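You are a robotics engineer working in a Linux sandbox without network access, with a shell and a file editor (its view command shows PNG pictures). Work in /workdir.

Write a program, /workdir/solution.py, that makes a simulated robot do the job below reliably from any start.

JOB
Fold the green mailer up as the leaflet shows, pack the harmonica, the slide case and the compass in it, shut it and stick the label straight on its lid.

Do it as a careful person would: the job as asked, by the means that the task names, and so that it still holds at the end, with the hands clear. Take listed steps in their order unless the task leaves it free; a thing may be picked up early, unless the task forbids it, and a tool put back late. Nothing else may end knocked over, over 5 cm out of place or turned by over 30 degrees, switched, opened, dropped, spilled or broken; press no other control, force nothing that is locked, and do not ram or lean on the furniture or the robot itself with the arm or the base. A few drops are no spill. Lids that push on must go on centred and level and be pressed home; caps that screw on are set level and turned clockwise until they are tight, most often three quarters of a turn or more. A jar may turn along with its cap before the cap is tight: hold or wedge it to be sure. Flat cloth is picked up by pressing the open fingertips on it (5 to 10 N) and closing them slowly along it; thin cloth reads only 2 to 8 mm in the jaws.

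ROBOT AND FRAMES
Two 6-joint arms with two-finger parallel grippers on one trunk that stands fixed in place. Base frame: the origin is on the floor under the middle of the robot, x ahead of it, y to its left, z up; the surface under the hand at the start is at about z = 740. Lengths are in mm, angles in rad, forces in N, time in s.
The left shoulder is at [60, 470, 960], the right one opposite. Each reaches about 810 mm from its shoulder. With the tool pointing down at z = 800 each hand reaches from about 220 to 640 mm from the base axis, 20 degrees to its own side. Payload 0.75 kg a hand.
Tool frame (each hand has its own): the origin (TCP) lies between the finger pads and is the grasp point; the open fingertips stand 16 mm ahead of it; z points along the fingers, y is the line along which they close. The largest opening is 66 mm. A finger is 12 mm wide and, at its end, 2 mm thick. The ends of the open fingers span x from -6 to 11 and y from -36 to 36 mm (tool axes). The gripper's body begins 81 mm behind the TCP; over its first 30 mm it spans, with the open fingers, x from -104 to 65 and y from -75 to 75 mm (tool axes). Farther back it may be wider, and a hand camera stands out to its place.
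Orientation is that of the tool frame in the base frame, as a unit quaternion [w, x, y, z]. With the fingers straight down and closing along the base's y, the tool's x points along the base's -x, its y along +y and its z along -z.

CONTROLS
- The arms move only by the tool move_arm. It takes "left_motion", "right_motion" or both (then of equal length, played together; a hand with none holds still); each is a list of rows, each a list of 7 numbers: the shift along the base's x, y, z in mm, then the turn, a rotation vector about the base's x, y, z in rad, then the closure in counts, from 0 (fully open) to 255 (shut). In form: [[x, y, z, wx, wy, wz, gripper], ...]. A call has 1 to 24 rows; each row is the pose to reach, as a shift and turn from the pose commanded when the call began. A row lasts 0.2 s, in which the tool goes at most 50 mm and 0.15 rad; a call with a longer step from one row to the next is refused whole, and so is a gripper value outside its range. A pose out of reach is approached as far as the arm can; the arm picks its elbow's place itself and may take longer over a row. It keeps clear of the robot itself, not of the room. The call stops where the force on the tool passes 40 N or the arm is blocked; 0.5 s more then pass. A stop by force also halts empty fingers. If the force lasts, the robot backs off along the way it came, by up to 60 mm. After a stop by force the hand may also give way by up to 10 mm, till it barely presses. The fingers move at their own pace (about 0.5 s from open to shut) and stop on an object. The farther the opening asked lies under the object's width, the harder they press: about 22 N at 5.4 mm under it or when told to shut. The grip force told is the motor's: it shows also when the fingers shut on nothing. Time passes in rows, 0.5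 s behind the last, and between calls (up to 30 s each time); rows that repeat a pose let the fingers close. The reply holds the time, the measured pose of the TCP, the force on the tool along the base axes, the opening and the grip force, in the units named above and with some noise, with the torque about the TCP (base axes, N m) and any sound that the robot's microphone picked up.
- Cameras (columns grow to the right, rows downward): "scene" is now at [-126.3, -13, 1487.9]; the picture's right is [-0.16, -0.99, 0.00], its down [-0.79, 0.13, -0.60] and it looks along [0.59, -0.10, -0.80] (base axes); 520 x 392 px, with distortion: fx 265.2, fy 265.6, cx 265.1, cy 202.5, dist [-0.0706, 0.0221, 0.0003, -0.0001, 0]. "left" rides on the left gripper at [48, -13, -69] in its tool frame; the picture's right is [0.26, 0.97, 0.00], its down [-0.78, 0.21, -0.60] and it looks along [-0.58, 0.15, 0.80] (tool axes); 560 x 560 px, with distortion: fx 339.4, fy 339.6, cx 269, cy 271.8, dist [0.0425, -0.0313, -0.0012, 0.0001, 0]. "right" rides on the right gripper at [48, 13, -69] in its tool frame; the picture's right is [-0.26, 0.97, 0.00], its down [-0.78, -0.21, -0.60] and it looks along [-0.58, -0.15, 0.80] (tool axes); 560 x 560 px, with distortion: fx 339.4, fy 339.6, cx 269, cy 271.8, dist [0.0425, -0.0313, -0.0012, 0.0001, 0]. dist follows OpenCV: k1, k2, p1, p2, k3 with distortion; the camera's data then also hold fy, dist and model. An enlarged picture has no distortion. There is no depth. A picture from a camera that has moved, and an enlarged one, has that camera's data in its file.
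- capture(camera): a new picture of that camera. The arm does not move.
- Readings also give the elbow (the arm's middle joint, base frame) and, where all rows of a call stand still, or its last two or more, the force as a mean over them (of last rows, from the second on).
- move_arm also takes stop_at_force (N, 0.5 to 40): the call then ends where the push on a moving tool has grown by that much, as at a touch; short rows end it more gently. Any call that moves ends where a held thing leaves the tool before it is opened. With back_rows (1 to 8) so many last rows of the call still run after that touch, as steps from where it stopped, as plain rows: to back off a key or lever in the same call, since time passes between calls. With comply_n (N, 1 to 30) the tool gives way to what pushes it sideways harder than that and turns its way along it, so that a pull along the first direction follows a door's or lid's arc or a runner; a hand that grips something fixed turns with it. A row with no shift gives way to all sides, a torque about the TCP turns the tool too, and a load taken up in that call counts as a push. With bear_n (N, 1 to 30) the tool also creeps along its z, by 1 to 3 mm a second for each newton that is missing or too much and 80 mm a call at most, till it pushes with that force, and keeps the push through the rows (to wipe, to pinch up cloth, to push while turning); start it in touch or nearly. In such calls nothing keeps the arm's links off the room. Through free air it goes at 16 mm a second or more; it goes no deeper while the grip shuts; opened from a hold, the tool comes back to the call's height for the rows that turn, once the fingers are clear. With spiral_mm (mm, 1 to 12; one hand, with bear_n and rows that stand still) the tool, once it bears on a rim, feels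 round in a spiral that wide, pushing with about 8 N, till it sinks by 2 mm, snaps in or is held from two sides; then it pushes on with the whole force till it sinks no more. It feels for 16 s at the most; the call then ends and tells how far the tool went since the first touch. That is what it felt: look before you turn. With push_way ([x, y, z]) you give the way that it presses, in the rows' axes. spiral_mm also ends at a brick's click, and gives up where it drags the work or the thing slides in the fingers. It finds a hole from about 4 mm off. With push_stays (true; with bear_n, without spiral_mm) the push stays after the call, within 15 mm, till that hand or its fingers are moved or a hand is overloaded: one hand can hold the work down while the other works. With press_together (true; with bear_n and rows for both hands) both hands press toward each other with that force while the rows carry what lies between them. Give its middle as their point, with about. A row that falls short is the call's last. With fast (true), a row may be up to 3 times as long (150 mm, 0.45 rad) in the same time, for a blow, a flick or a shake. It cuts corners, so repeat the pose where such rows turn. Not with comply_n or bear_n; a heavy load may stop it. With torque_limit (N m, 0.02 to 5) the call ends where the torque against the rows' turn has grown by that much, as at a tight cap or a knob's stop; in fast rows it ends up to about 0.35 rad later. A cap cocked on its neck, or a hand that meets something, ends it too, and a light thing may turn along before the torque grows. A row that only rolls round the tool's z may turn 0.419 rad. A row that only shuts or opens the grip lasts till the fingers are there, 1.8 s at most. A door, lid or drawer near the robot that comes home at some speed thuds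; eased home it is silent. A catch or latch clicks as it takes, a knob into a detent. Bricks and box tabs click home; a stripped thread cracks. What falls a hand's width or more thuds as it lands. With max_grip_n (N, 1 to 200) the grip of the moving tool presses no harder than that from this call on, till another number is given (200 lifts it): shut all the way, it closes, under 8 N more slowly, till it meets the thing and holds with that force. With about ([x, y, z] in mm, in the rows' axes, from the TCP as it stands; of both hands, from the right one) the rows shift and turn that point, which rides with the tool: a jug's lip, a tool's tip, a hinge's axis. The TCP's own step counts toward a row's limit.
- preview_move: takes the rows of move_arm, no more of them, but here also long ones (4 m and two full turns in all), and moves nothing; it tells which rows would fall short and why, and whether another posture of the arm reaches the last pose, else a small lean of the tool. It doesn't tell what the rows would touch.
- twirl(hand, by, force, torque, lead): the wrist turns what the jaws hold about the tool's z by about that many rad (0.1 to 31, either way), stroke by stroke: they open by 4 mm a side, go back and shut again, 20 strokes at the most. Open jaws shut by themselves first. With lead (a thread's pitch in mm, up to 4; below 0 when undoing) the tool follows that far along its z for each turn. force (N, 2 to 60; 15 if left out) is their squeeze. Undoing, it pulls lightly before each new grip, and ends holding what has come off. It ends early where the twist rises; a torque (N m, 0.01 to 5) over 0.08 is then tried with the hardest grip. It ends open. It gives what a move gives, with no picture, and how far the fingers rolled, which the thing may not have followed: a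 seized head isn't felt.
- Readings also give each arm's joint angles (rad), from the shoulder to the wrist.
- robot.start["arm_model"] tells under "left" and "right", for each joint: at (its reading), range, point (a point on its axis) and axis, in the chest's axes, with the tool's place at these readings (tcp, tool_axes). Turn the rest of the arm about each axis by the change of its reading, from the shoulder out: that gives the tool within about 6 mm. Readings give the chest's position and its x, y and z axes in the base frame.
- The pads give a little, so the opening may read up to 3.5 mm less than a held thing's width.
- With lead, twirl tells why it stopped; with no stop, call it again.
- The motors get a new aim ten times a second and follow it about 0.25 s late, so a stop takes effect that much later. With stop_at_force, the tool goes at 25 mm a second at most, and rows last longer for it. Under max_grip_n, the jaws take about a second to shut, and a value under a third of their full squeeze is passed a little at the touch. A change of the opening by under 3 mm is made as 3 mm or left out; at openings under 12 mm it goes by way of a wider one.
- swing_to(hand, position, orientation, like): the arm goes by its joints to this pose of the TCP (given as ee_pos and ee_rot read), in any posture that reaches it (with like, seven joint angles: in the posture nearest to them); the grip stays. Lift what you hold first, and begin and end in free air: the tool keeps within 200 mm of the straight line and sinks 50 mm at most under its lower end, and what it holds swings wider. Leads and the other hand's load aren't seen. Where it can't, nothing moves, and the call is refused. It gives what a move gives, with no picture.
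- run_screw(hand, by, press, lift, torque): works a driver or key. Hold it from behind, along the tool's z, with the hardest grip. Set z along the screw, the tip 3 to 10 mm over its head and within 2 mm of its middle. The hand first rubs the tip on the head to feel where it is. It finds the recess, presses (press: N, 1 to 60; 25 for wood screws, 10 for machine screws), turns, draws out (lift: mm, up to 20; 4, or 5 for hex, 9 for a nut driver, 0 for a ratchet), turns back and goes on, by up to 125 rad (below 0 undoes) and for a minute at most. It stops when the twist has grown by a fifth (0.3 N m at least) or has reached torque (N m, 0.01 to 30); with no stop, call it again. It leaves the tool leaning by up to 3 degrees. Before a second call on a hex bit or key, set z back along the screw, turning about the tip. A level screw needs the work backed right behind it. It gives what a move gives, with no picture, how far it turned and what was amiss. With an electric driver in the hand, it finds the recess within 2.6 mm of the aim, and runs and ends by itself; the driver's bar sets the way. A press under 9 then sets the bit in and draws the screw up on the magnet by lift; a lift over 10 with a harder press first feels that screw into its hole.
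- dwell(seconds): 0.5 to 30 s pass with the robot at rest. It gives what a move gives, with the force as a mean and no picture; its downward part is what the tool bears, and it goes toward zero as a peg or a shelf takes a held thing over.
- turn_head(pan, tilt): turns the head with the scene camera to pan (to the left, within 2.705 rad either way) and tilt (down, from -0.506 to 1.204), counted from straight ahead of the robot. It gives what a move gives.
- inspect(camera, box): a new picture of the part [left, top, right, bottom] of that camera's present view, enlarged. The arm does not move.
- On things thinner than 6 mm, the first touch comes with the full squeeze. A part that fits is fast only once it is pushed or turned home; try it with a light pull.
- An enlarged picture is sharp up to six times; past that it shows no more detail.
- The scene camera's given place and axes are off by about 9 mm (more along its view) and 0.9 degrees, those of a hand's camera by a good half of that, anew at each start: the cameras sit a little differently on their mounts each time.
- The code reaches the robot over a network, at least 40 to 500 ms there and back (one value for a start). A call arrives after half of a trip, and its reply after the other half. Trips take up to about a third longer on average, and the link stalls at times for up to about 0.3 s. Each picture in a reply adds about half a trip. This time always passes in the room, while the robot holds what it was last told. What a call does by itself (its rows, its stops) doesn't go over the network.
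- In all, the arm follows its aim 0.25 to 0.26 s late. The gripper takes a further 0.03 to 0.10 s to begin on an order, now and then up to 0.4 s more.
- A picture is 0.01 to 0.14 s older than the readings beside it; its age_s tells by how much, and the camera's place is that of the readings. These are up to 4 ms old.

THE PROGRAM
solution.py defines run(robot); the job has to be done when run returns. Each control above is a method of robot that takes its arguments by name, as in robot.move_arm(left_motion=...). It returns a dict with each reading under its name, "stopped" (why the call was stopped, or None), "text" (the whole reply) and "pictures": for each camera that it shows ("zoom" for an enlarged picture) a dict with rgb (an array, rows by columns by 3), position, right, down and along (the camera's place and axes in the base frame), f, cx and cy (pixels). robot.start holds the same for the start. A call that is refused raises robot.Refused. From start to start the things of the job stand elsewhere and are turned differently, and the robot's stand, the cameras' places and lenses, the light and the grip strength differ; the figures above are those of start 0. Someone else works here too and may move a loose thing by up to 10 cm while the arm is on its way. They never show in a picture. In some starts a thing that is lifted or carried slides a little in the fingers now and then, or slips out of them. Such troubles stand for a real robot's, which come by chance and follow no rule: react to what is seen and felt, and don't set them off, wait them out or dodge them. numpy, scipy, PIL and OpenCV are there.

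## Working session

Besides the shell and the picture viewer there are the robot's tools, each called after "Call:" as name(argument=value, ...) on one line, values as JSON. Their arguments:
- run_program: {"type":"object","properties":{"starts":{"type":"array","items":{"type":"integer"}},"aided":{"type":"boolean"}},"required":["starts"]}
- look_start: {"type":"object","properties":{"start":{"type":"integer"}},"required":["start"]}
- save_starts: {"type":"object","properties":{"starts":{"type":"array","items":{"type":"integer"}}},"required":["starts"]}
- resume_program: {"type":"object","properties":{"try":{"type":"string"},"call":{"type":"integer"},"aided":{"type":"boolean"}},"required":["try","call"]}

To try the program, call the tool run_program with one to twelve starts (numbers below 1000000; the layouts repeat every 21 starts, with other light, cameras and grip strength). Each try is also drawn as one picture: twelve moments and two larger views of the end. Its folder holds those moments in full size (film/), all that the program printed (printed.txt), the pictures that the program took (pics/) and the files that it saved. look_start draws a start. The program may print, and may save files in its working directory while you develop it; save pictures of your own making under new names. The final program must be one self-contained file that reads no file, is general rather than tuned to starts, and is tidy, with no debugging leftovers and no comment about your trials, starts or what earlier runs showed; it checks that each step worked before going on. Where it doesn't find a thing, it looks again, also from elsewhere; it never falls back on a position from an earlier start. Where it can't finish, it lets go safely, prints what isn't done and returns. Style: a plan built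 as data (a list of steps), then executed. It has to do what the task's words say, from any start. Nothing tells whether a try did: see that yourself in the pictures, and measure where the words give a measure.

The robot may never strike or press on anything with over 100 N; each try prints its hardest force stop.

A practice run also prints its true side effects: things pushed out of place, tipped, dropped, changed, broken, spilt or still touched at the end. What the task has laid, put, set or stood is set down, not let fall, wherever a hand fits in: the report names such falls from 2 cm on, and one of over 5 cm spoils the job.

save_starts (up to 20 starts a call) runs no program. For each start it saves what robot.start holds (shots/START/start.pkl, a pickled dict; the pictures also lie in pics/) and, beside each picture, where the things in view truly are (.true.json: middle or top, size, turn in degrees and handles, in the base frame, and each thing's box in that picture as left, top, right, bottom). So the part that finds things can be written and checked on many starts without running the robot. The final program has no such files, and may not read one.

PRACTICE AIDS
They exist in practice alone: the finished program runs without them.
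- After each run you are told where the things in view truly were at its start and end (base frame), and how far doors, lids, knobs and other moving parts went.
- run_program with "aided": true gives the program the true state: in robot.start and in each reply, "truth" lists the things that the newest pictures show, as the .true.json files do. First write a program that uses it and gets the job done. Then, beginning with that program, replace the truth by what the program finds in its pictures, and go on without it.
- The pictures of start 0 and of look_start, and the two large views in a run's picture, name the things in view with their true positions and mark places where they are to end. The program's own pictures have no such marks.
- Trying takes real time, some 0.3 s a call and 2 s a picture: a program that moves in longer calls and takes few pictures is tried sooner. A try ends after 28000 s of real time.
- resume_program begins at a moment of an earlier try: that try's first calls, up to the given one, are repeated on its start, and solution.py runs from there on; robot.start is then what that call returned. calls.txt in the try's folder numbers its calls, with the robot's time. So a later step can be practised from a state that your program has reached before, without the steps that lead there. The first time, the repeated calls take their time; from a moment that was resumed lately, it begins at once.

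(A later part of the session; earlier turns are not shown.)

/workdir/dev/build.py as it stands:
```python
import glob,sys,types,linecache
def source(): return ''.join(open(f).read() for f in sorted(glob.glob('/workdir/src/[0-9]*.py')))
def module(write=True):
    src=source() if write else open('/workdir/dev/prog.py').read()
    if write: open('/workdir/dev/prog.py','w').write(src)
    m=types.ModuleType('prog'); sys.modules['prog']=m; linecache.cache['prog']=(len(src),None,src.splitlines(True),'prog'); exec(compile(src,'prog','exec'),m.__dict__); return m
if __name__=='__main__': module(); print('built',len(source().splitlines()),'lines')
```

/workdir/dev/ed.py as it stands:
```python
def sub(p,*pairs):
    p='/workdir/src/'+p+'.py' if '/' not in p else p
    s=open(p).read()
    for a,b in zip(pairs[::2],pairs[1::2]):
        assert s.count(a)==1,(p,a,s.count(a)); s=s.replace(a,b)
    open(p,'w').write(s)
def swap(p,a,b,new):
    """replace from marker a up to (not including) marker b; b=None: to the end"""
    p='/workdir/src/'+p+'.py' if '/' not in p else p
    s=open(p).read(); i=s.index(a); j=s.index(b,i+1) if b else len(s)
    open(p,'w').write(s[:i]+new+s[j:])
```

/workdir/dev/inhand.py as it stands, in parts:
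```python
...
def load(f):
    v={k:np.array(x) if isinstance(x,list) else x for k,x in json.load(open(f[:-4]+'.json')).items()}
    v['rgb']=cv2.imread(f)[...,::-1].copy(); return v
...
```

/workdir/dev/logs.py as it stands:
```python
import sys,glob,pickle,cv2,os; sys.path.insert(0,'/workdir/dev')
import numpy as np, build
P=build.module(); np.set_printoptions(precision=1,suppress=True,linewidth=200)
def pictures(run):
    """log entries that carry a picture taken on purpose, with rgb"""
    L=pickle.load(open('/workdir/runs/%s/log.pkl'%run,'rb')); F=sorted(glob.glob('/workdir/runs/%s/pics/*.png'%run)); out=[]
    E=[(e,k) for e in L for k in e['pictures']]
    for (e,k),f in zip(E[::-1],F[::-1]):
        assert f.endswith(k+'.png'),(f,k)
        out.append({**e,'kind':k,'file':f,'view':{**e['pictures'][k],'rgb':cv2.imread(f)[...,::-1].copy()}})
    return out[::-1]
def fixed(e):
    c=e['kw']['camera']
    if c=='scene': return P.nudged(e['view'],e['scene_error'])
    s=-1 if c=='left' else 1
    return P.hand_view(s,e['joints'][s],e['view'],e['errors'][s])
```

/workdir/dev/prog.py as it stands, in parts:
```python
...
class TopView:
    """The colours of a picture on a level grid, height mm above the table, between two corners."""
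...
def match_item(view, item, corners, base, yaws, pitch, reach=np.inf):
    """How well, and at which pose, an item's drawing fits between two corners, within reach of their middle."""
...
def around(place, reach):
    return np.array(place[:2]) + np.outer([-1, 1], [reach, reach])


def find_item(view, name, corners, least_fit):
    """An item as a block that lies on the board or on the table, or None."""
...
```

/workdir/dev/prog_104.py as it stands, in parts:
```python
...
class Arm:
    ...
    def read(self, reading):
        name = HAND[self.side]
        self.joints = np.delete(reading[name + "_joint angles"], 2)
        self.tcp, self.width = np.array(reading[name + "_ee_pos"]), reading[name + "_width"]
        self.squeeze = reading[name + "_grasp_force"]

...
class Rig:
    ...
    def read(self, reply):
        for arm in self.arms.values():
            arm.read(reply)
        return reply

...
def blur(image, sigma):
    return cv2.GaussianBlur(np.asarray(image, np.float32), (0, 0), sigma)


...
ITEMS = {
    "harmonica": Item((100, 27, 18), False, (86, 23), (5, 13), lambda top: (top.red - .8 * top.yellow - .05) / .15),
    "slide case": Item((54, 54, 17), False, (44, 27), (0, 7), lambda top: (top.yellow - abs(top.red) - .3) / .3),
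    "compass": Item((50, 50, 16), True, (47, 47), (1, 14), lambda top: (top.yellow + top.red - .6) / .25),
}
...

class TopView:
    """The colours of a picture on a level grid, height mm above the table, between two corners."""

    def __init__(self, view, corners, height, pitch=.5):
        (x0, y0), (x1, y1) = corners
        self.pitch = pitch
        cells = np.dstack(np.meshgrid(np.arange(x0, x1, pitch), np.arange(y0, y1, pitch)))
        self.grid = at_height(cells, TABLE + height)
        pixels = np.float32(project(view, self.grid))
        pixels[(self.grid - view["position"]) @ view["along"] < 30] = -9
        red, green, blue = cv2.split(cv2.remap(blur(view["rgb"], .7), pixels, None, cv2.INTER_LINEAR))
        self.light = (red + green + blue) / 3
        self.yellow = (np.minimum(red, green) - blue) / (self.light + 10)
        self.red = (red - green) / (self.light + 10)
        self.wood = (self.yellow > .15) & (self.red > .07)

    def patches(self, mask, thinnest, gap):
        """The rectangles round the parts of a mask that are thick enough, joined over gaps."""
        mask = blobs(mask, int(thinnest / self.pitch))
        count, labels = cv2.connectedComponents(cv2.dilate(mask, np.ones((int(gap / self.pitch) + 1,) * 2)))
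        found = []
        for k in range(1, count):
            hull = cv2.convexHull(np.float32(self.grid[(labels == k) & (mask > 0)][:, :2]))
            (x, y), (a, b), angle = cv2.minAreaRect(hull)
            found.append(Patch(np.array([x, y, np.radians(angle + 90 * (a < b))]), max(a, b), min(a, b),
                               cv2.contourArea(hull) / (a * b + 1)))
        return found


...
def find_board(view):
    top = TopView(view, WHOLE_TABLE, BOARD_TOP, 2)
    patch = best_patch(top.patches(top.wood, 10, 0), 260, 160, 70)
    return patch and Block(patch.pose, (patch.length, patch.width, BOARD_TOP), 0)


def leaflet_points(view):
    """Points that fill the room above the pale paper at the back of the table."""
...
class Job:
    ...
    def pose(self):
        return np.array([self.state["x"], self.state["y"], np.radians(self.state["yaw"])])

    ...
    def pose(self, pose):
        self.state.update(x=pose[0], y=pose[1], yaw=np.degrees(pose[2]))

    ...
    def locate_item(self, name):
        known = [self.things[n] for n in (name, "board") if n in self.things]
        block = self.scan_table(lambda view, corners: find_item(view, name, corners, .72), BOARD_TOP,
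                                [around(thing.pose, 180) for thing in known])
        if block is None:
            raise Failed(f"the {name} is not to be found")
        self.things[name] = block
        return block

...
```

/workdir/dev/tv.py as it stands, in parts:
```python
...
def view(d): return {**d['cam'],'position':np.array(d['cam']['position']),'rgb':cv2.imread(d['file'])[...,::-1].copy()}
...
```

```bash
cd /workdir; cat > /tmp/h50.py <<'E'
import sys; sys.path.insert(0,'/workdir/dev')
from logs import *
for e in pictures('105_start50')[:8]:
    print(e['n'],e['kind'],e['where'],e['file'][-16:])
    if 'locate_item' in e['where']:
        v=fixed(e); c=P.around((523,-416),180)
        for n,it in P.ITEMS.items(): print(n,np.array(P.match_item(v,it,c,8,range(0,1 if it.round else 180,6),1.5))*[100,1,1,57.3],P.find_item(v,n,c,0))
        top=P.TopView(v,c,26,.5); col=np.clip(P.ITEMS['harmonica'].colour(top),0,1)
        a=cv2.resize(v['rgb'][...,::-1],None,fx=720/v['rgb'].shape[0],fy=720/v['rgb'].shape[0])
        cv2.imwrite('/workdir/pics/a.png',np.hstack([a,np.dstack([np.uint8(col.T[::-1,::-1]*255)]*3)])); break
E
python3 /tmp/h50.py; grep -E "PEEK|LOOK|click|END 6" runs/105_start58/trace.txt | cut -c1-150 | sed -n '/END 6/,$p' | sed -E 's/ (rfe|rbe|lw|rw|x|y|yaw|lr)=[^ ]*//g' | head -50
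```

```text
7 scene survey:1142>search:1022>overview:1003 cs/008_scene.png
8 zoom survey:1143>look:1031>zoom:1013 ics/009_zoom.png
9 scene survey:1144>locate_things:1070>overview:1003 cs/010_scene.png
10 zoom survey:1144>locate_things:1074>locate_label:1062>scan_table:1047>zoom_on:1041>zoom:1013 ics/011_zoom.png
11 zoom survey:1144>locate_things:1076>locate_item:1054>scan_table:1047>zoom_on:1041>zoom:1013 ics/012_zoom.png
harmonica [  74.9  541.  -348.5  174. ] Block(pose=array([ 541. , -346.5,    3.1]), size=(100, 27, 18), base=8)
slide case [  98.4  500.5 -516.5    0. ] Block(pose=array([ 500.5, -517. ,   -0. ]), size=(54, 54, 17), base=8)
compass [  97.4  550.  -435.5    0. ] Block(pose=array([ 550.5, -434.5,    0. ]), size=(50, 50, 16), base=8)
288 END 6 raise the right side wall True 382,-2,-90.3 d[-1.  -0.3  0.1] F=76/? B=66/? lfe=89/? lbe=93/? ro=51/52 rr=16/1+13
289 LOOK 382,-2,-90.4 d[-1.1 -0.2  0.1] F=76/? B=65/? lfe=89/? lbe=93/? ro=51/52 rr=16/1+13 
294 LOOK 382,-2,-90.4 d[-1.  -0.2  0.1] F=76/75 B=65/67 lfe=89/89 lbe=93/91 ro=51/? rr=16/-1+-1 
297 PEEK stroke lbe=92 lfe=85 B=78 F=84
300 PEEK stroke lbe=92 lfe=84 B=92 F=87
302 LOOK 383,-2,-90.4 d[-0.5 -0.4  0.1] F=85/84 B=79/80 lfe=89/84 lbe=93/92 ro=51/? rr=16/-1+-1 
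305 PEEK back lbe=91 lfe=84 B=92 F=84
308 PEEK home lbe=93 lfe=83 B=90 F=89
310 LOOK 382,-2,-90.3 d[ 0.5 -0.   0.2] F=88/88 B=88/89 lfe=89/84 lbe=93/93 ro=51/? rr=16/-1+-1 
311 PEEK on ears lbe=93 lfe=84 B=89 F=88
317 PEEK up lbe=92 lfe=83 ri=23 rt=12 ro=90
318 LOOK 379,-1,-91.1 d[-3.1  0.3 -0.6] F=88/? B=88/? lfe=89/83 lbe=93/92 ro=85/90 rr=16/12+24 
320 PEEK 50 lbe=92 lfe=83 ri=28 rt=46 ro=90
322 PEEK level lbe=92 lfe=83 ri=24 rt=98 ro=90
324 PEEK 32 lbe=92 lfe=83 ri=52 rt=99 ro=90
330 PEEK shut lbe=91 lfe=83 ri=85 rt=81 ro=88
342 LOOK 379,-1,-90.8 d[-1.8  0.8 -0.3] F=88/? B=88/? lfe=89/78 lbe=93/? ro=89/89 rr=139/69+-1 
343 LOOK 379,-1,-90.8 d[-1.8  0.8 -0.3] F=88/? B=88/? lfe=89/78 lbe=93/? ro=89/89 rr=139/69+-1 
349 LOOK 379,-1,-90.8 d[-1.9  0.9 -0.3] F=88/85 B=88/90 lfe=89/78 lbe=93/81 ro=89/? rr=139/-1+-1 
352 PEEK stroke lbe=80 lfe=78 B=91 F=85
355 PEEK stroke lbe=80 lfe=78 B=91 F=85
357 LOOK 363,4,-96.2 d[-14.5   4.2  -3.7] F=84/85 B=80/91 lfe=89/78 lbe=93/81 ro=89/? rr=139/-1+-1 
360 PEEK back lbe=81 lfe=78 B=91 F=85
363 PEEK home lbe=84 lfe=78 B=91 F=91
365 LOOK 373,1,-92.6 d[-1.   0.3 -0.1] F=89/91 B=89/91 lfe=89/78 lbe=93/83 ro=89/? rr=139/-1+-1 
366 PEEK on ears lbe=83 lfe=78 B=91 F=91
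371 PEEK up lbe=83 lfe=78 ri=106 rt=69 ro=89
372 LOOK 372,2,-93.0 d[-0.6  1.  -0.5] F=89/? B=89/? lfe=89/78 lbe=93/83 ro=85/89 rr=139/69+106 
374 PEEK 50 lbe=83 lfe=78 ri=106 rt=69 ro=89
376 PEEK level lbe=83 lfe=77 ri=106 rt=69 ro=89
378 PEEK 32 lbe=83 lfe=77 ri=106 rt=69 ro=89
381 PEEK shut lbe=84 lfe=78 ri=111 rt=68 ro=90
383 PEEK 5 lbe=83 lfe=77 ri=111 rt=69 ro=90
385 PEEK -2 lbe=83 lfe=77 ri=110 rt=69 ro=90
387 PEEK -8 lbe=83 lfe=77 ri=110 rt=69 ro=90
389 PEEK -14 lbe=83 lfe=77 ri=108 rt=71 ro=90
401 LOOK 382,-2,-90.8 d[ 8.7 -2.8  1.7] F=89/? B=89/? lfe=83/77 lbe=79/? ro=56/53 rr=180/54+63 
402 LOOK 373,1,-93.0 d[-0.4  0.  -0.5] F=85/? B=81/? lfe=83/77 lbe=79/? ro=53/53 rr=117/54+63 
403 LOOK 373,1,-93.0 d[-0.4  0.1 -0.5] F=85/? B=81/? lfe=83/77 lbe=79/? ro=53/53 rr=117/54+63 
408 LOOK 373,1,-93.1 d[-0.2  0.3 -0.6] F=84/84 B=81/82 lfe=83/77 lbe=79/82 ro=53/? rr=117/-1+-1 
411 PEEK stroke lbe=84 lfe=77 B=92 F=88
414 PEEK stroke lbe=85 lfe=77 B=92 F=86
416 LOOK 371,1,-92.5 d[ 0.4  0.1 -0. ] F=84/84 B=80/81 lfe=83/77 lbe=79/85 ro=53/? rr=117/-1+-1 
419 PEEK back lbe=86 lfe=77 B=92 F=84
422 PEEK home lbe=89 lfe=76 B=89 F=90
424 LOOK 371,-0,-92.5 d[-0.1 -0.6  0. ] F=89/89 B=88/89 lfe=83/76 lbe=79/88 ro=53/? rr=117/-1+-1 
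425 PEEK on ears lbe=88 lfe=76 B=89 F=89
429 PEEK stood lbe=88 lfe=76 ri=56 rt=56 ro=88
431 PEEK borne lbe=88 lfe=77 ri=57 rt=79 ro=87
439 PEEK up lbe=89 lfe=76 ri=27 rt=90 ro=47
```

View /workdir/pics/a.png

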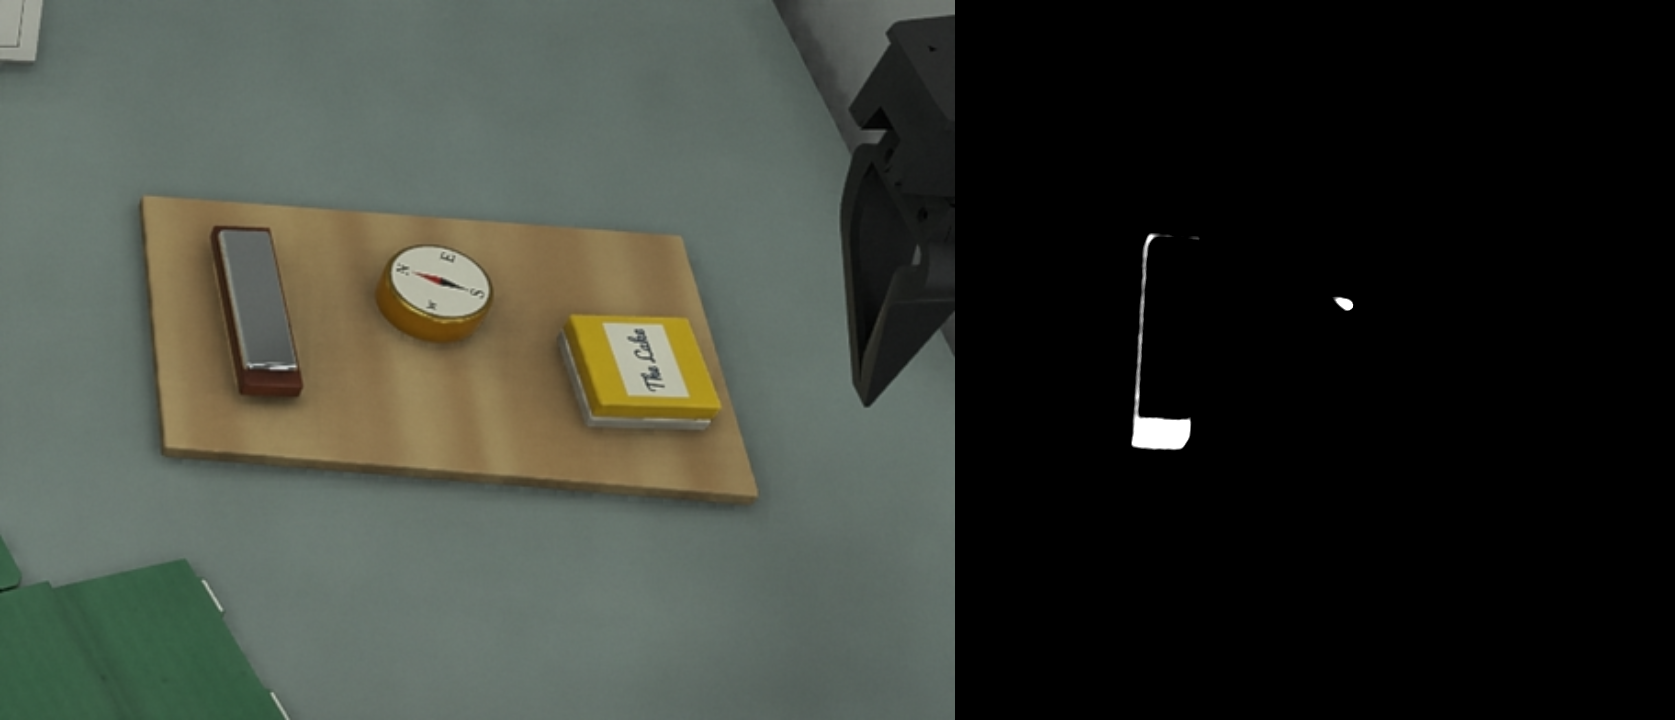

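```bash
cd /workdir && cat > dev/itemdata.py <<'E'
"""collects item pictures (scene zooms and close looks) with the true places from harness runs -> /tmp/items.pkl"""
import sys,re; sys.path.insert(0,'/workdir/dev')
from logs import *
out=[]; seen=set()
for d in sorted(glob.glob('/workdir/runs/*/log.pkl'))[::-1]:
    run=d.split('/')[-2]
    if int(run[:3])<92: continue
    try: E=pictures(run)
    except Exception as x: continue
    k=0; shift=None
    for e in E:
        w=re.sub(r':\d+','',e['where'])
        kind='scene' if 'locate_item' in w else 'close' if w.endswith('pick>hand_picture') else None
        if not kind or not e.get('T'): continue
        if 'survey' in w:
            k+=1
            if k>1 and 'start50' not in run: continue
            if k>7: continue
        T={n:(*t['centre'],t['yaw']) for n,t in e['T'].items() if n in P.ITEMS}
        key=(run[4:],kind,len(T),'survey' in w,k if 'survey' in w else sum(t[1]>-220 for t in T.values()))
        if key in seen: continue
        seen.add(key); out.append(dict(run=run,n=e['n'],kind=kind,survey='survey' in w,view=fixed(e),T=T))
pickle.dump(out,open('/tmp/items.pkl','wb')); print(len(out),len({o['run'][4:] for o in out}),sum(o['kind']=='close' for o in out))
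for o in out:
    if o['survey'] and o['n']<16:
        h=o['T']['harmonica']; t=P.TopView(o['view'],P.around(h,170),8,2); tb=(t.light>40)&(t.yellow<.12)&(t.red>-.2)
        print(o['run'][9:],'%.2f %.2f|%.2f %.2f'%(np.median(t.red[tb]),np.median(t.yellow[tb]),np.median(t.red[t.yellow>.2]),np.median(t.yellow[t.yellow>.2])),'%.2f'%P.match_item(o['view'],P.ITEMS['harmonica'],P.around(h,90),8,h[3]+np.arange(-6,7,2),.5)[0],end='  ;')
E
python3 dev/itemdata.py
```

```text
225 36 91
58 -0.03 0.01|0.25 0.29 0.95  ;56 -0.07 0.05|0.22 0.35 0.84  ;54 -0.11 -0.04|0.15 0.31 0.82  ;52 -0.03 0.06|0.26 0.32 0.96  ;50 -0.11 -0.05|0.17 0.30 0.77  ;50 -0.10 -0.04|0.18 0.30 0.70  ;50 nan nan|nan nan 0.00  ;50 -0.11 -0.04|0.17 0.30 0.70  ;50 nan nan|nan nan 0.00  ;48 -0.08 -0.03|0.17 0.30 0.93  ;46 -0.08 -0.03|0.21 0.30 0.91  ;44 -0.11 -0.11|0.15 0.26 0.74  ;42 -0.05 0.04|0.22 0.34 0.94  ;26 -0.12 -0.10|0.14 0.27 0.81  ;39 -0.06 -0.01|0.21 0.29 0.90  ;36 -0.09 -0.04|0.19 0.30 0.89  ;28 -0.06 0.03|0.23 0.33 0.89  ;25 -0.08 -0.04|0.20 0.28 0.90  ;23 -0.07 -0.04|0.21 0.28 0.92  ;22 -0.05 0.05|0.23 0.33 0.95  ;19 -0.04 0.06|0.24 0.34 0.79  ;7 -0.14 -0.16|0.11 0.26 0.85  ;3 -0.08 -0.04|0.20 0.30 0.88  ;18 -0.04 -0.02|0.24 0.28 0.93  ;17 -0.09 -0.05|0.16 0.29 0.86  ;16 -0.07 -0.02|0.21 0.29 0.95  ;15 -0.11 -0.13|0.14 0.24 0.77  ;12 -0.05 0.02|0.24 0.31 0.94  ;1 -0.09 -0.02|0.18 0.31 0.92  ;14 -0.05 0.06|0.23 0.35 0.95  ;13 -0.01 0.08|0.26 0.34 0.95  ;10 -0.06 -0.01|0.20 0.30 0.87  ;9 -0.07 -0.07|0.19 0.26 0.91  ;8 -0.03 0.05|0.26 0.32 0.92  ;6 -0.08 -0.03|0.18 0.30 0.95  ;5 -0.06 -0.03|0.21 0.29 0.93  ;4 -0.08 -0.04|0.20 0.29 0.94  ;2 -0.06 -0.00|0.20 0.31 0.87  ;0 -0.06 0.02|0.22 0.32 0.89  ;11 -0.09 -0.03|0.19 0.30 0.84  ;
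numpy/_core/fromnumeric.py:3860: RuntimeWarning: Mean of empty slice.
  return _methods._mean(a, axis=axis, dtype=dtype,
numpy/_core/_methods.py:144: RuntimeWarning: invalid value encountered in divide
  ret = ret.dtype.type(ret / rcount)
```

```bash
cd /workdir && python3 - <<'E'
import sys; sys.path.insert(0,'dev')
from ed import *
sub('40_things','''class TopView:
''','''def white_balanced(rgb):
    """A picture without the camera's colour cast, which its nearly grey parts tell."""
    sample = rgb[::4, ::4].reshape(-1, 3) + 1
    grey = sample[np.ptp(sample, axis=1) < .25 * sample.mean(1)].sum(0) + 1
    return rgb * np.float32(grey.mean() / grey)


class TopView:
''','cv2.remap(blur(view["rgb"], .7), pixels','cv2.remap(white_balanced(blur(view["rgb"], .7)), pixels',
'(top.red - .8 * top.yellow - .05) / .15','(top.red - .8 * top.yellow - .08) / .15',
'(top.yellow - abs(top.red) - .3) / .3','(top.yellow - abs(top.red) - .25) / .3',
'(top.yellow + top.red - .6) / .25','(top.yellow + top.red - .68) / .25',
'(self.yellow > .15) & (self.red > .07)','(self.yellow > .17) & (self.red > .12)')
E
python3 dev/build.py; cat > dev/itemtest.py <<'E'
import sys,types,pickle; sys.path.insert(0,'/workdir/dev')
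import build,numpy as np; from multiprocessing import Pool
np.set_printoptions(precision=2,suppress=True,linewidth=200)
P=build.module(write=False); O=types.ModuleType('old'); exec(open('/workdir/dev/prog_104.py').read(),O.__dict__)
D=pickle.load(open('/tmp/items.pkl','rb')); MS=[O,P] if 'old' in sys.argv else [P]
def fit(M,v,name,corners):
    item=M.ITEMS[name]; _,*place,yaw=M.match_item(v,item,corners,8,range(0,1 if item.round else 180,6),1.5); near=M.around(place,max(item.size)/2+20)
    return M.match_item(v,item,near,8,[0] if item.round else np.degrees(yaw)+np.arange(-6,7,2),.5),M.TopView(v,near,8,2).wood.mean()
def one(i):
    o=D[i]; v=o['view']; r=[]; mid=v['position']+v['along']*(750-v['position'][2])/v['along'][2]
    for name in P.ITEMS:
        t=o['T'].get(name)
        if o['kind']=='close':
            near=min(o['T'],key=lambda n:np.linalg.norm(np.array(o['T'][n][:2])-mid[:2]))
            if name!=near: continue
            c=P.around(t,max(P.ITEMS[name].size)/2+25); there=True
        else: c=P.around(mid,180); there=t is not None and (abs(np.array(t[:2])-mid[:2])<150).all() and t[1]<-220
        if not there and t is not None and (abs(np.array(t[:2])-mid[:2])<230).all() and t[1]<-220: continue
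        for k,M in enumerate(MS):
            f,wood=fit(M,v,name,c); r.append((k,o['kind'],name,there,f[0],*(np.array(f[1:3])-t[:2] if there else (0,0)),wood,o['survey'],o['run'],o['n']))
    return r
if __name__=='__main__':
    R=sum(Pool(2).map(one,range(len(D))),[]); pickle.dump(R,open('/tmp/itemres.pkl','wb'))
    for kind in('scene','close'):
      for name in P.ITEMS:
        for k in range(len(MS)):
            a=[r for r in R if r[:4]==(k,kind,name,True)]; b=sorted(r[4] for r in R if r[:4]==(k,kind,name,False)); e=np.array([r[5:7] for r in a if not r[8]])
            print(kind,name,k,'true n%d'%len(a),np.sort([r[4] for r in a])[[0,1,2,3,len(a)//2]],'false',np.array(b[-3:]),'err',np.median(e,0),e.std(0),'wood>%.2f'%min(r[7] for r in a))
E
time python3 dev/itemtest.py old 2>&1 | grep -v Warn
```

```text
built 2065 lines
Traceback (most recent call last):
  File "/workdir/dev/itemtest.py", line 28, in <module>
    print(kind,name,k,'true n%d'%len(a),np.sort([r[4] for r in a])[[0,1,2,3,len(a)//2]],'false',np.array(b[-3:]),'err',np.median(e,0),e.std(0),'wood>%.2f'%min(r[7] for r in a))
                                        ~~~~~~~~~~~~~~~~~~~~~~~~~~^^^^^^^^^^^^^^^^^^^^^
IndexError: index 0 is out of bounds for axis 0 with size 0
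real	1m18.985s
user	2m27.114s
sys	0m3.504s
```

```bash
cd /workdir && python3 - <<'E'
import pickle,numpy as np,collections
R=pickle.load(open('/tmp/itemres.pkl','rb')); print(collections.Counter(r[:4] for r in R))
D=pickle.load(open('/tmp/items.pkl','rb'))
for o in D[:4]:
    v=o['view']; print(o['kind'],o['T'],v['position'],v['along'],v['cx'],v['cy'],v['rgb'].shape)
E
```

```text
Counter({(0, 'scene', 'harmonica', np.False_): 134, (1, 'scene', 'harmonica', np.False_): 134, (0, 'scene', 'slide case', np.False_): 134, (1, 'scene', 'slide case', np.False_): 134, (0, 'scene', 'compass', np.False_): 134, (1, 'scene', 'compass', np.False_): 134, (0, 'close', 'harmonica', True): 31, (1, 'close', 'harmonica', True): 31, (0, 'close', 'slide case', True): 31, (1, 'close', 'slide case', True): 31, (0, 'close', 'compass', True): 29, (1, 'close', 'compass', True): 29})
scene {'harmonica': (626.0, -477.0, 757.0, -138.0), 'slide case': (534.0, -333.0, 756.0, -137.0), 'compass': (557.0, -424.0, 756.0, -161.0)} [-126.7    0.  1486. ] [ 5.82920785e-01  1.08294009e-04 -8.12528982e-01] -245.9 350.6 (392, 520, 3)
scene {'harmonica': (521.0, -322.0, 757.0, 28.0), 'slide case': (575.0, -485.0, 756.0, 29.0), 'compass': (575.0, -391.0, 756.0, 5.0)} [-1.2670e+02 -1.0000e-01  1.4861e+03] [ 5.82920395e-01 -6.99764484e-04 -8.12528968e-01] -222.8 310.5 (392, 520, 3)
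scene {'harmonica': (521.0, -322.0, 757.0, 28.0), 'slide case': (575.0, -485.0, 756.0, 29.0), 'compass': (575.0, -391.0, 756.0, 5.0)} [-107.07855326   -3.97504579 1488.59003624] [ 0.58629319  0.00621181 -0.81007512] -151.5 279.0 (392, 520, 3)
close {'harmonica': (521.0, -322.0, 757.0, 28.0), 'slide case': (575.0, -485.0, 756.0, 29.0), 'compass': (575.0, -391.0, 756.0, 5.0)} [ 480.35891258 -331.24881926  869.22521911] [ 0.5899828   0.12742757 -0.797297  ] 269.0 271.8 (560, 560, 3)
```

```bash
cd /workdir && sed -i "s|mid=v\['position'\]+v\['along'\]\*(750-v\['position'\]\[2\])/v\['along'\]\[2\]|ray=P.camera_axes(v)@[(v['rgb'].shape[1]/2-v['cx'])/v['f'],(v['rgb'].shape[0]*.55-v['cy'])/v['f'],1] if o['kind']=='scene' else v['along']; mid=v['position']+ray*(750-v['position'][2])/ray[2]|" dev/itemtest.py && python3 dev/itemtest.py old 2>&1 | grep -v Warn
```

```text
scene harmonica 0 true n67 [0.75 0.76 0.77 0.79 0.91] false [0.4  0.58 0.6 ] err [ 5.91 -2.55] [4.34 3.22] wood>0.54
scene harmonica 1 true n67 [0.83 0.86 0.87 0.87 0.93] false [0.43 0.68 0.69] err [ 5.41 -2.55] [4.33 3.25] wood>0.53
scene slide case 0 true n73 [0.82 0.83 0.83 0.87 0.95] false [0.03 0.04 0.05] err [ 3.94 -1.79] [3.85 4.04] wood>0.70
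scene slide case 1 true n73 [0.72 0.73 0.78 0.79 0.88] false [0. 0. 0.] err [ 3.94 -1.79] [3.85 3.98] wood>0.64
scene compass 0 true n127 [0.9  0.91 0.91 0.93 0.96] false [0.   0.   0.44] err [ 4.4  -1.66] [4.15 3.71] wood>0.78
scene compass 1 true n127 [0.9  0.92 0.92 0.92 0.95] false [0.   0.   0.37] err [ 4.32 -1.79] [4.2  3.69] wood>0.78
close harmonica 0 true n31 [0.42 0.42 0.43 0.45 0.63] false [] err [5.5 0. ] [6.06 3.73] wood>0.45
close harmonica 1 true n31 [0.47 0.48 0.5  0.53 0.66] false [] err [5.5 0. ] [6.01 3.71] wood>0.44
close slide case 0 true n31 [0.64 0.72 0.75 0.76 0.89] false [] err [ 3.  -1.5] [4.23 3.72] wood>0.26
close slide case 1 true n31 [0.65 0.65 0.73 0.75 0.86] false [] err [ 3.  -1.5] [4.23 3.72] wood>0.24
close compass 0 true n29 [0.12 0.52 0.6  0.6  0.66] false [] err [4. 1.] [4.82 9.58] wood>0.43
close compass 1 true n29 [0.   0.47 0.48 0.55 0.61] false [] err [3.5 1.5] [18.58 17.85] wood>0.14
```

```bash
cd /workdir && python3 - <<'E'
import pickle,numpy as np,sys
sys.path.insert(0,'dev'); import build; P=build.module(write=False)
R=pickle.load(open('/tmp/itemres.pkl','rb')); D=pickle.load(open('/tmp/items.pkl','rb'))
for r in R:
    if r[0]==1 and (not r[3] and r[4]>.3 or r[3] and r[4]<.45): print(r[1:4],np.round(r[4:8],2),r[9:], [o['T'].get(r[2]) for o in D if (o['run'],o['n'])==r[9:]])
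# colours on the slide case's rim and the compass' side, and on wood
A=[]
for o in D:
    if o['kind']=='scene' and o['survey'] and o['n']<13:
        t=P.TopView(o['view'],P.around(o['T']['slide case'],70),25,1); m=t.yellow>.7; w=t.wood&(t.yellow<.5)
        A.append([np.median(t.yellow[m]),np.median(t.red[m]),np.percentile((t.yellow-abs(t.red))[m],20),np.percentile((t.yellow-abs(t.red))[w],98),np.percentile((t.red-.8*t.yellow)[w],98),np.percentile((t.red+t.yellow)[w],98)])
print(np.percentile(A,[0,50,100],axis=0).round(2))
E
```

```text
('scene', 'harmonica', np.False_) [0.39 0.   0.   0.01] ('105_start52', 514) [(455.0, -133.0, 752.0, -88.0)]
('scene', 'compass', np.False_) [0.37 0.   0.   0.67] ('105_start50', 14) [(542.0, -418.0, 756.0, -25.0)]
('scene', 'harmonica', np.False_) [0.37 0.   0.   0.08] ('105_start46', 531) [(441.0, -116.0, 752.0, -85.0)]
('scene', 'harmonica', np.False_) [0.33 0.   0.   0.02] ('105_start44', 511) [(444.0, -121.0, 752.0, -87.0)]
('scene', 'harmonica', np.False_) [0.3  0.   0.   0.81] ('103_start39', 556) [(449.0, -138.0, 752.0, -87.0)]
('scene', 'harmonica', np.False_) [0.37 0.   0.   0.08] ('103_start25', 502) [(432.0, -113.0, 752.0, -85.0)]
('scene', 'harmonica', np.False_) [0.43 0.   0.   0.02] ('103_start22', 529) [(447.0, -115.0, 752.0, -87.0)]
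('scene', 'harmonica', np.False_) [0.68 0.   0.   0.01] ('102_start17', 530) [(437.0, -125.0, 752.0, -84.0)]
('scene', 'harmonica', np.False_) [0.31 0.   0.   0.81] ('102_start16', 559) [(438.0, -140.0, 752.0, 95.0)]
('scene', 'harmonica', np.False_) [0.32 0.   0.   0.91] ('102_start12', 594) [(437.0, -118.0, 752.0, 91.0)]
('scene', 'harmonica', np.False_) [0.69 0.   0.   0.01] ('102_start1', 556) [(442.0, -127.0, 752.0, -82.0)]
('close', 'compass', True) [  0.   -95.   -95.     0.14] ('101_start13', 560) [(256.0, -399.0, 756.0, -106.0)]
('scene', 'harmonica', np.False_) [0.42 0.   0.   0.03] ('098_start4', 580) [(446.0, -122.0, 752.0, -88.0)]
('scene', 'harmonica', np.False_) [0.43 0.   0.   0.03] ('098_start2', 569) [(450.0, -124.0, 752.0, -91.0)]
('scene', 'harmonica', np.False_) [0.32 0.   0.   0.84] ('098_start0', 637) [(442.0, -123.0, 752.0, -91.0)]
('scene', 'harmonica', np.False_) [0.32 0.   0.   0.93] ('098_start0', 664) [(442.0, -123.0, 752.0, -91.0)]
[[0.8  0.29 0.34 0.11 0.06 0.62]
 [0.85 0.33 0.43 0.14 0.11 0.69]
 [0.93 0.34 0.48 0.19 0.12 0.72]]
```

```bash
cd /workdir && python3 - <<'E'
import sys; sys.path.insert(0,'dev')
from ed import *
sub('40_things','(top.red - .8 * top.yellow - .08) / .15','(top.red - .8 * top.yellow - .1) / .12',
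'(top.yellow - abs(top.red) - .25) / .3','(top.yellow - abs(top.red) - .22) / .2',
'(top.yellow + top.red - .68) / .25','(top.yellow + top.red - .7) / .2')
sub('50_job','name, corners, .72)','name, corners, .6)')
E
python3 dev/build.py; python3 dev/itemtest.py 2>&1 | grep -v Warn
cat > dev/otherfind.py <<'E'
"""board, leaflet and label with the old and the new colours"""
import sys,types,re; sys.path.insert(0,'/workdir/dev')
from logs import *
O=types.ModuleType('old'); exec(open('/workdir/dev/prog_104.py').read(),O.__dict__)
for d in sorted(glob.glob('/workdir/runs/10[235]*/log.pkl')):
    run=d.split('/')[-2]; E=pictures(run); e=[e for e in E if 'locate_things' in e['where'] and e['kind']=='scene'][-1]; v=fixed(e); t=e['T']['keepsake board']['centre']
    print(run[9:],*['%s L%d/%d'%((lambda b:b and '%d,%d,%dx%d'%(*(b.pose[:2]-t[:2]),*b.size[:2]))(M.find_board(v)),M.leaflet_points(v)[:,0].min(),len(M.leaflet_points(v))/8) for M in (O,P)],end=' | ')
E
python3 dev/otherfind.py
```

```text
built 2065 lines
scene harmonica 0 true n67 [0.83 0.86 0.87 0.88 0.94] false [0.42 0.68 0.68] err [ 5.41 -2.55] [4.35 3.26] wood>0.53
scene slide case 0 true n73 [0.84 0.86 0.89 0.9  0.95] false [0.01 0.01 0.01] err [ 3.94 -1.79] [3.87 3.99] wood>0.64
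scene compass 0 true n127 [0.9  0.92 0.92 0.92 0.95] false [0.   0.   0.36] err [ 4.4  -1.79] [4.21 3.71] wood>0.78
close harmonica 0 true n31 [0.44 0.46 0.47 0.5  0.64] false [] err [5.5 0. ] [6.16 3.75] wood>0.44
close slide case 0 true n31 [0.76 0.79 0.83 0.84 0.92] false [] err [ 3.  -1.5] [4.24 3.76] wood>0.24
close compass 0 true n29 [0.   0.48 0.49 0.56 0.62] false [] err [3.5 1.5] [18.58 17.84] wood>0.14
1 3,0,259x162 L680/155 3,0,257x160 L680/155 | 12 0,-5,272x167 L680/176 0,-5,268x162 L680/176 | 15 2,0,253x156 L680/145 2,0,258x158 L680/145 | 16 3,5,265x163 L560/75 3,6,259x159 L560/75 | 17 -1,-6,258x163 L680/139 0,-6,258x162 L680/139 | 18 11,6,262x168 L692/161 11,6,260x164 L692/161 | 3 10,3,264x163 L752/73 11,3,262x162 L752/73 | 7 3,-1,248x155 L680/171 3,-1,260x162 L680/171 | 19 14,0,267x170 L692/158 13,1,259x161 L692/158 | 22 0,-1,266x168 L668/154 0,-1,255x158 L668/154 | 23 6,1,266x162 L752/40 6,1,263x160 L752/40 | 25 3,4,261x166 L656/152 3,4,257x161 L656/152 | 26 2,-2,256x156 L680/157 3,-2,265x160 L680/157 | 28 3,0,269x167 L680/187 2,0,257x159 L680/185 | 36 3,0,264x161 L680/159 3,0,263x161 L680/159 | 39 11,6,263x166 L692/138 10,7,260x162 L692/138 | 26 2,-2,256x156 L680/157 3,-2,263x160 L680/158 | 42 5,2,264x169 L716/85 4,3,254x160 L716/85 | 44 5,2,256x156 L740/39 5,2,258x158 L740/39 | 46 4,4,261x166 L656/159 4,4,260x163 L656/159 | 48 2,-7,261x164 L740/111 2,-8,258x162 L740/111 | 50 6,-14,263x164 L752/67 6,-14,264x164 L752/69 | Traceback (most recent call last):
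  File "/workdir/dev/otherfind.py", line 7, in <module>
    print(run[9:],*['%s L%d/%d'%((lambda b:b and '%d,%d,%dx%d'%(*(b.pose[:2]-t[:2]),*b.size[:2]))(M.find_board(v)),M.leaflet_points(v)[:,0].min(),len(M.leaflet_points(v))/8) for M in (O,P)],end=' | ')
                                                                                                                   ~~~~~~~~~~~~~~~~~~~~~~~~~~~~^^
    return umr_minimum(a, axis, None, out, keepdims, initial, where)
ValueError: zero-size array to reduction operation minimum which has no identity
```

```bash
cd /workdir && cat > /tmp/lf.py <<'E'
import sys,types,re; sys.path.insert(0,'/workdir/dev')
from logs import *
rows=[]
for run in '105_start52 105_start44 102_start16 102_start3 103_start23 103_start25 105_start48 105_start42'.split():
    E=pictures(run); e=[e for e in E if 'locate_things' in e['where'] and e['kind']=='scene'][-1]; v=fixed(e)
    t=P.TopView(v,((500,-350),(900,350)),0,2); im=np.uint8(np.clip(t.light.T[::-1,::-1]*1.2,0,255)); im=np.dstack([im]*3).copy()
    for p in P.leaflet_points(v): cv2.circle(im,(int((350-p[1])/2),int((900-p[0])/2)),1,(0,0,255),-1)
    for x in (600,700,800): cv2.line(im,(0,(900-x)//2),(12,(900-x)//2),(0,255,255))
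    rows.append(np.vstack([im,cv2.resize(v['rgb'][40:220,150:380,::-1],(350,274))])); print(run,[ (k,t.get('centre')) for k,t in e['T'].items() if 'leaf' in k])
cv2.imwrite('/workdir/pics/a.png',np.vstack([np.hstack(rows[:4]),np.hstack(rows[4:])]))
E
python3 /tmp/lf.py
```

```text
105_start52 []
105_start44 []
102_start16 []
102_start3 []
103_start23 []
103_start25 []
105_start48 []
105_start42 []
```

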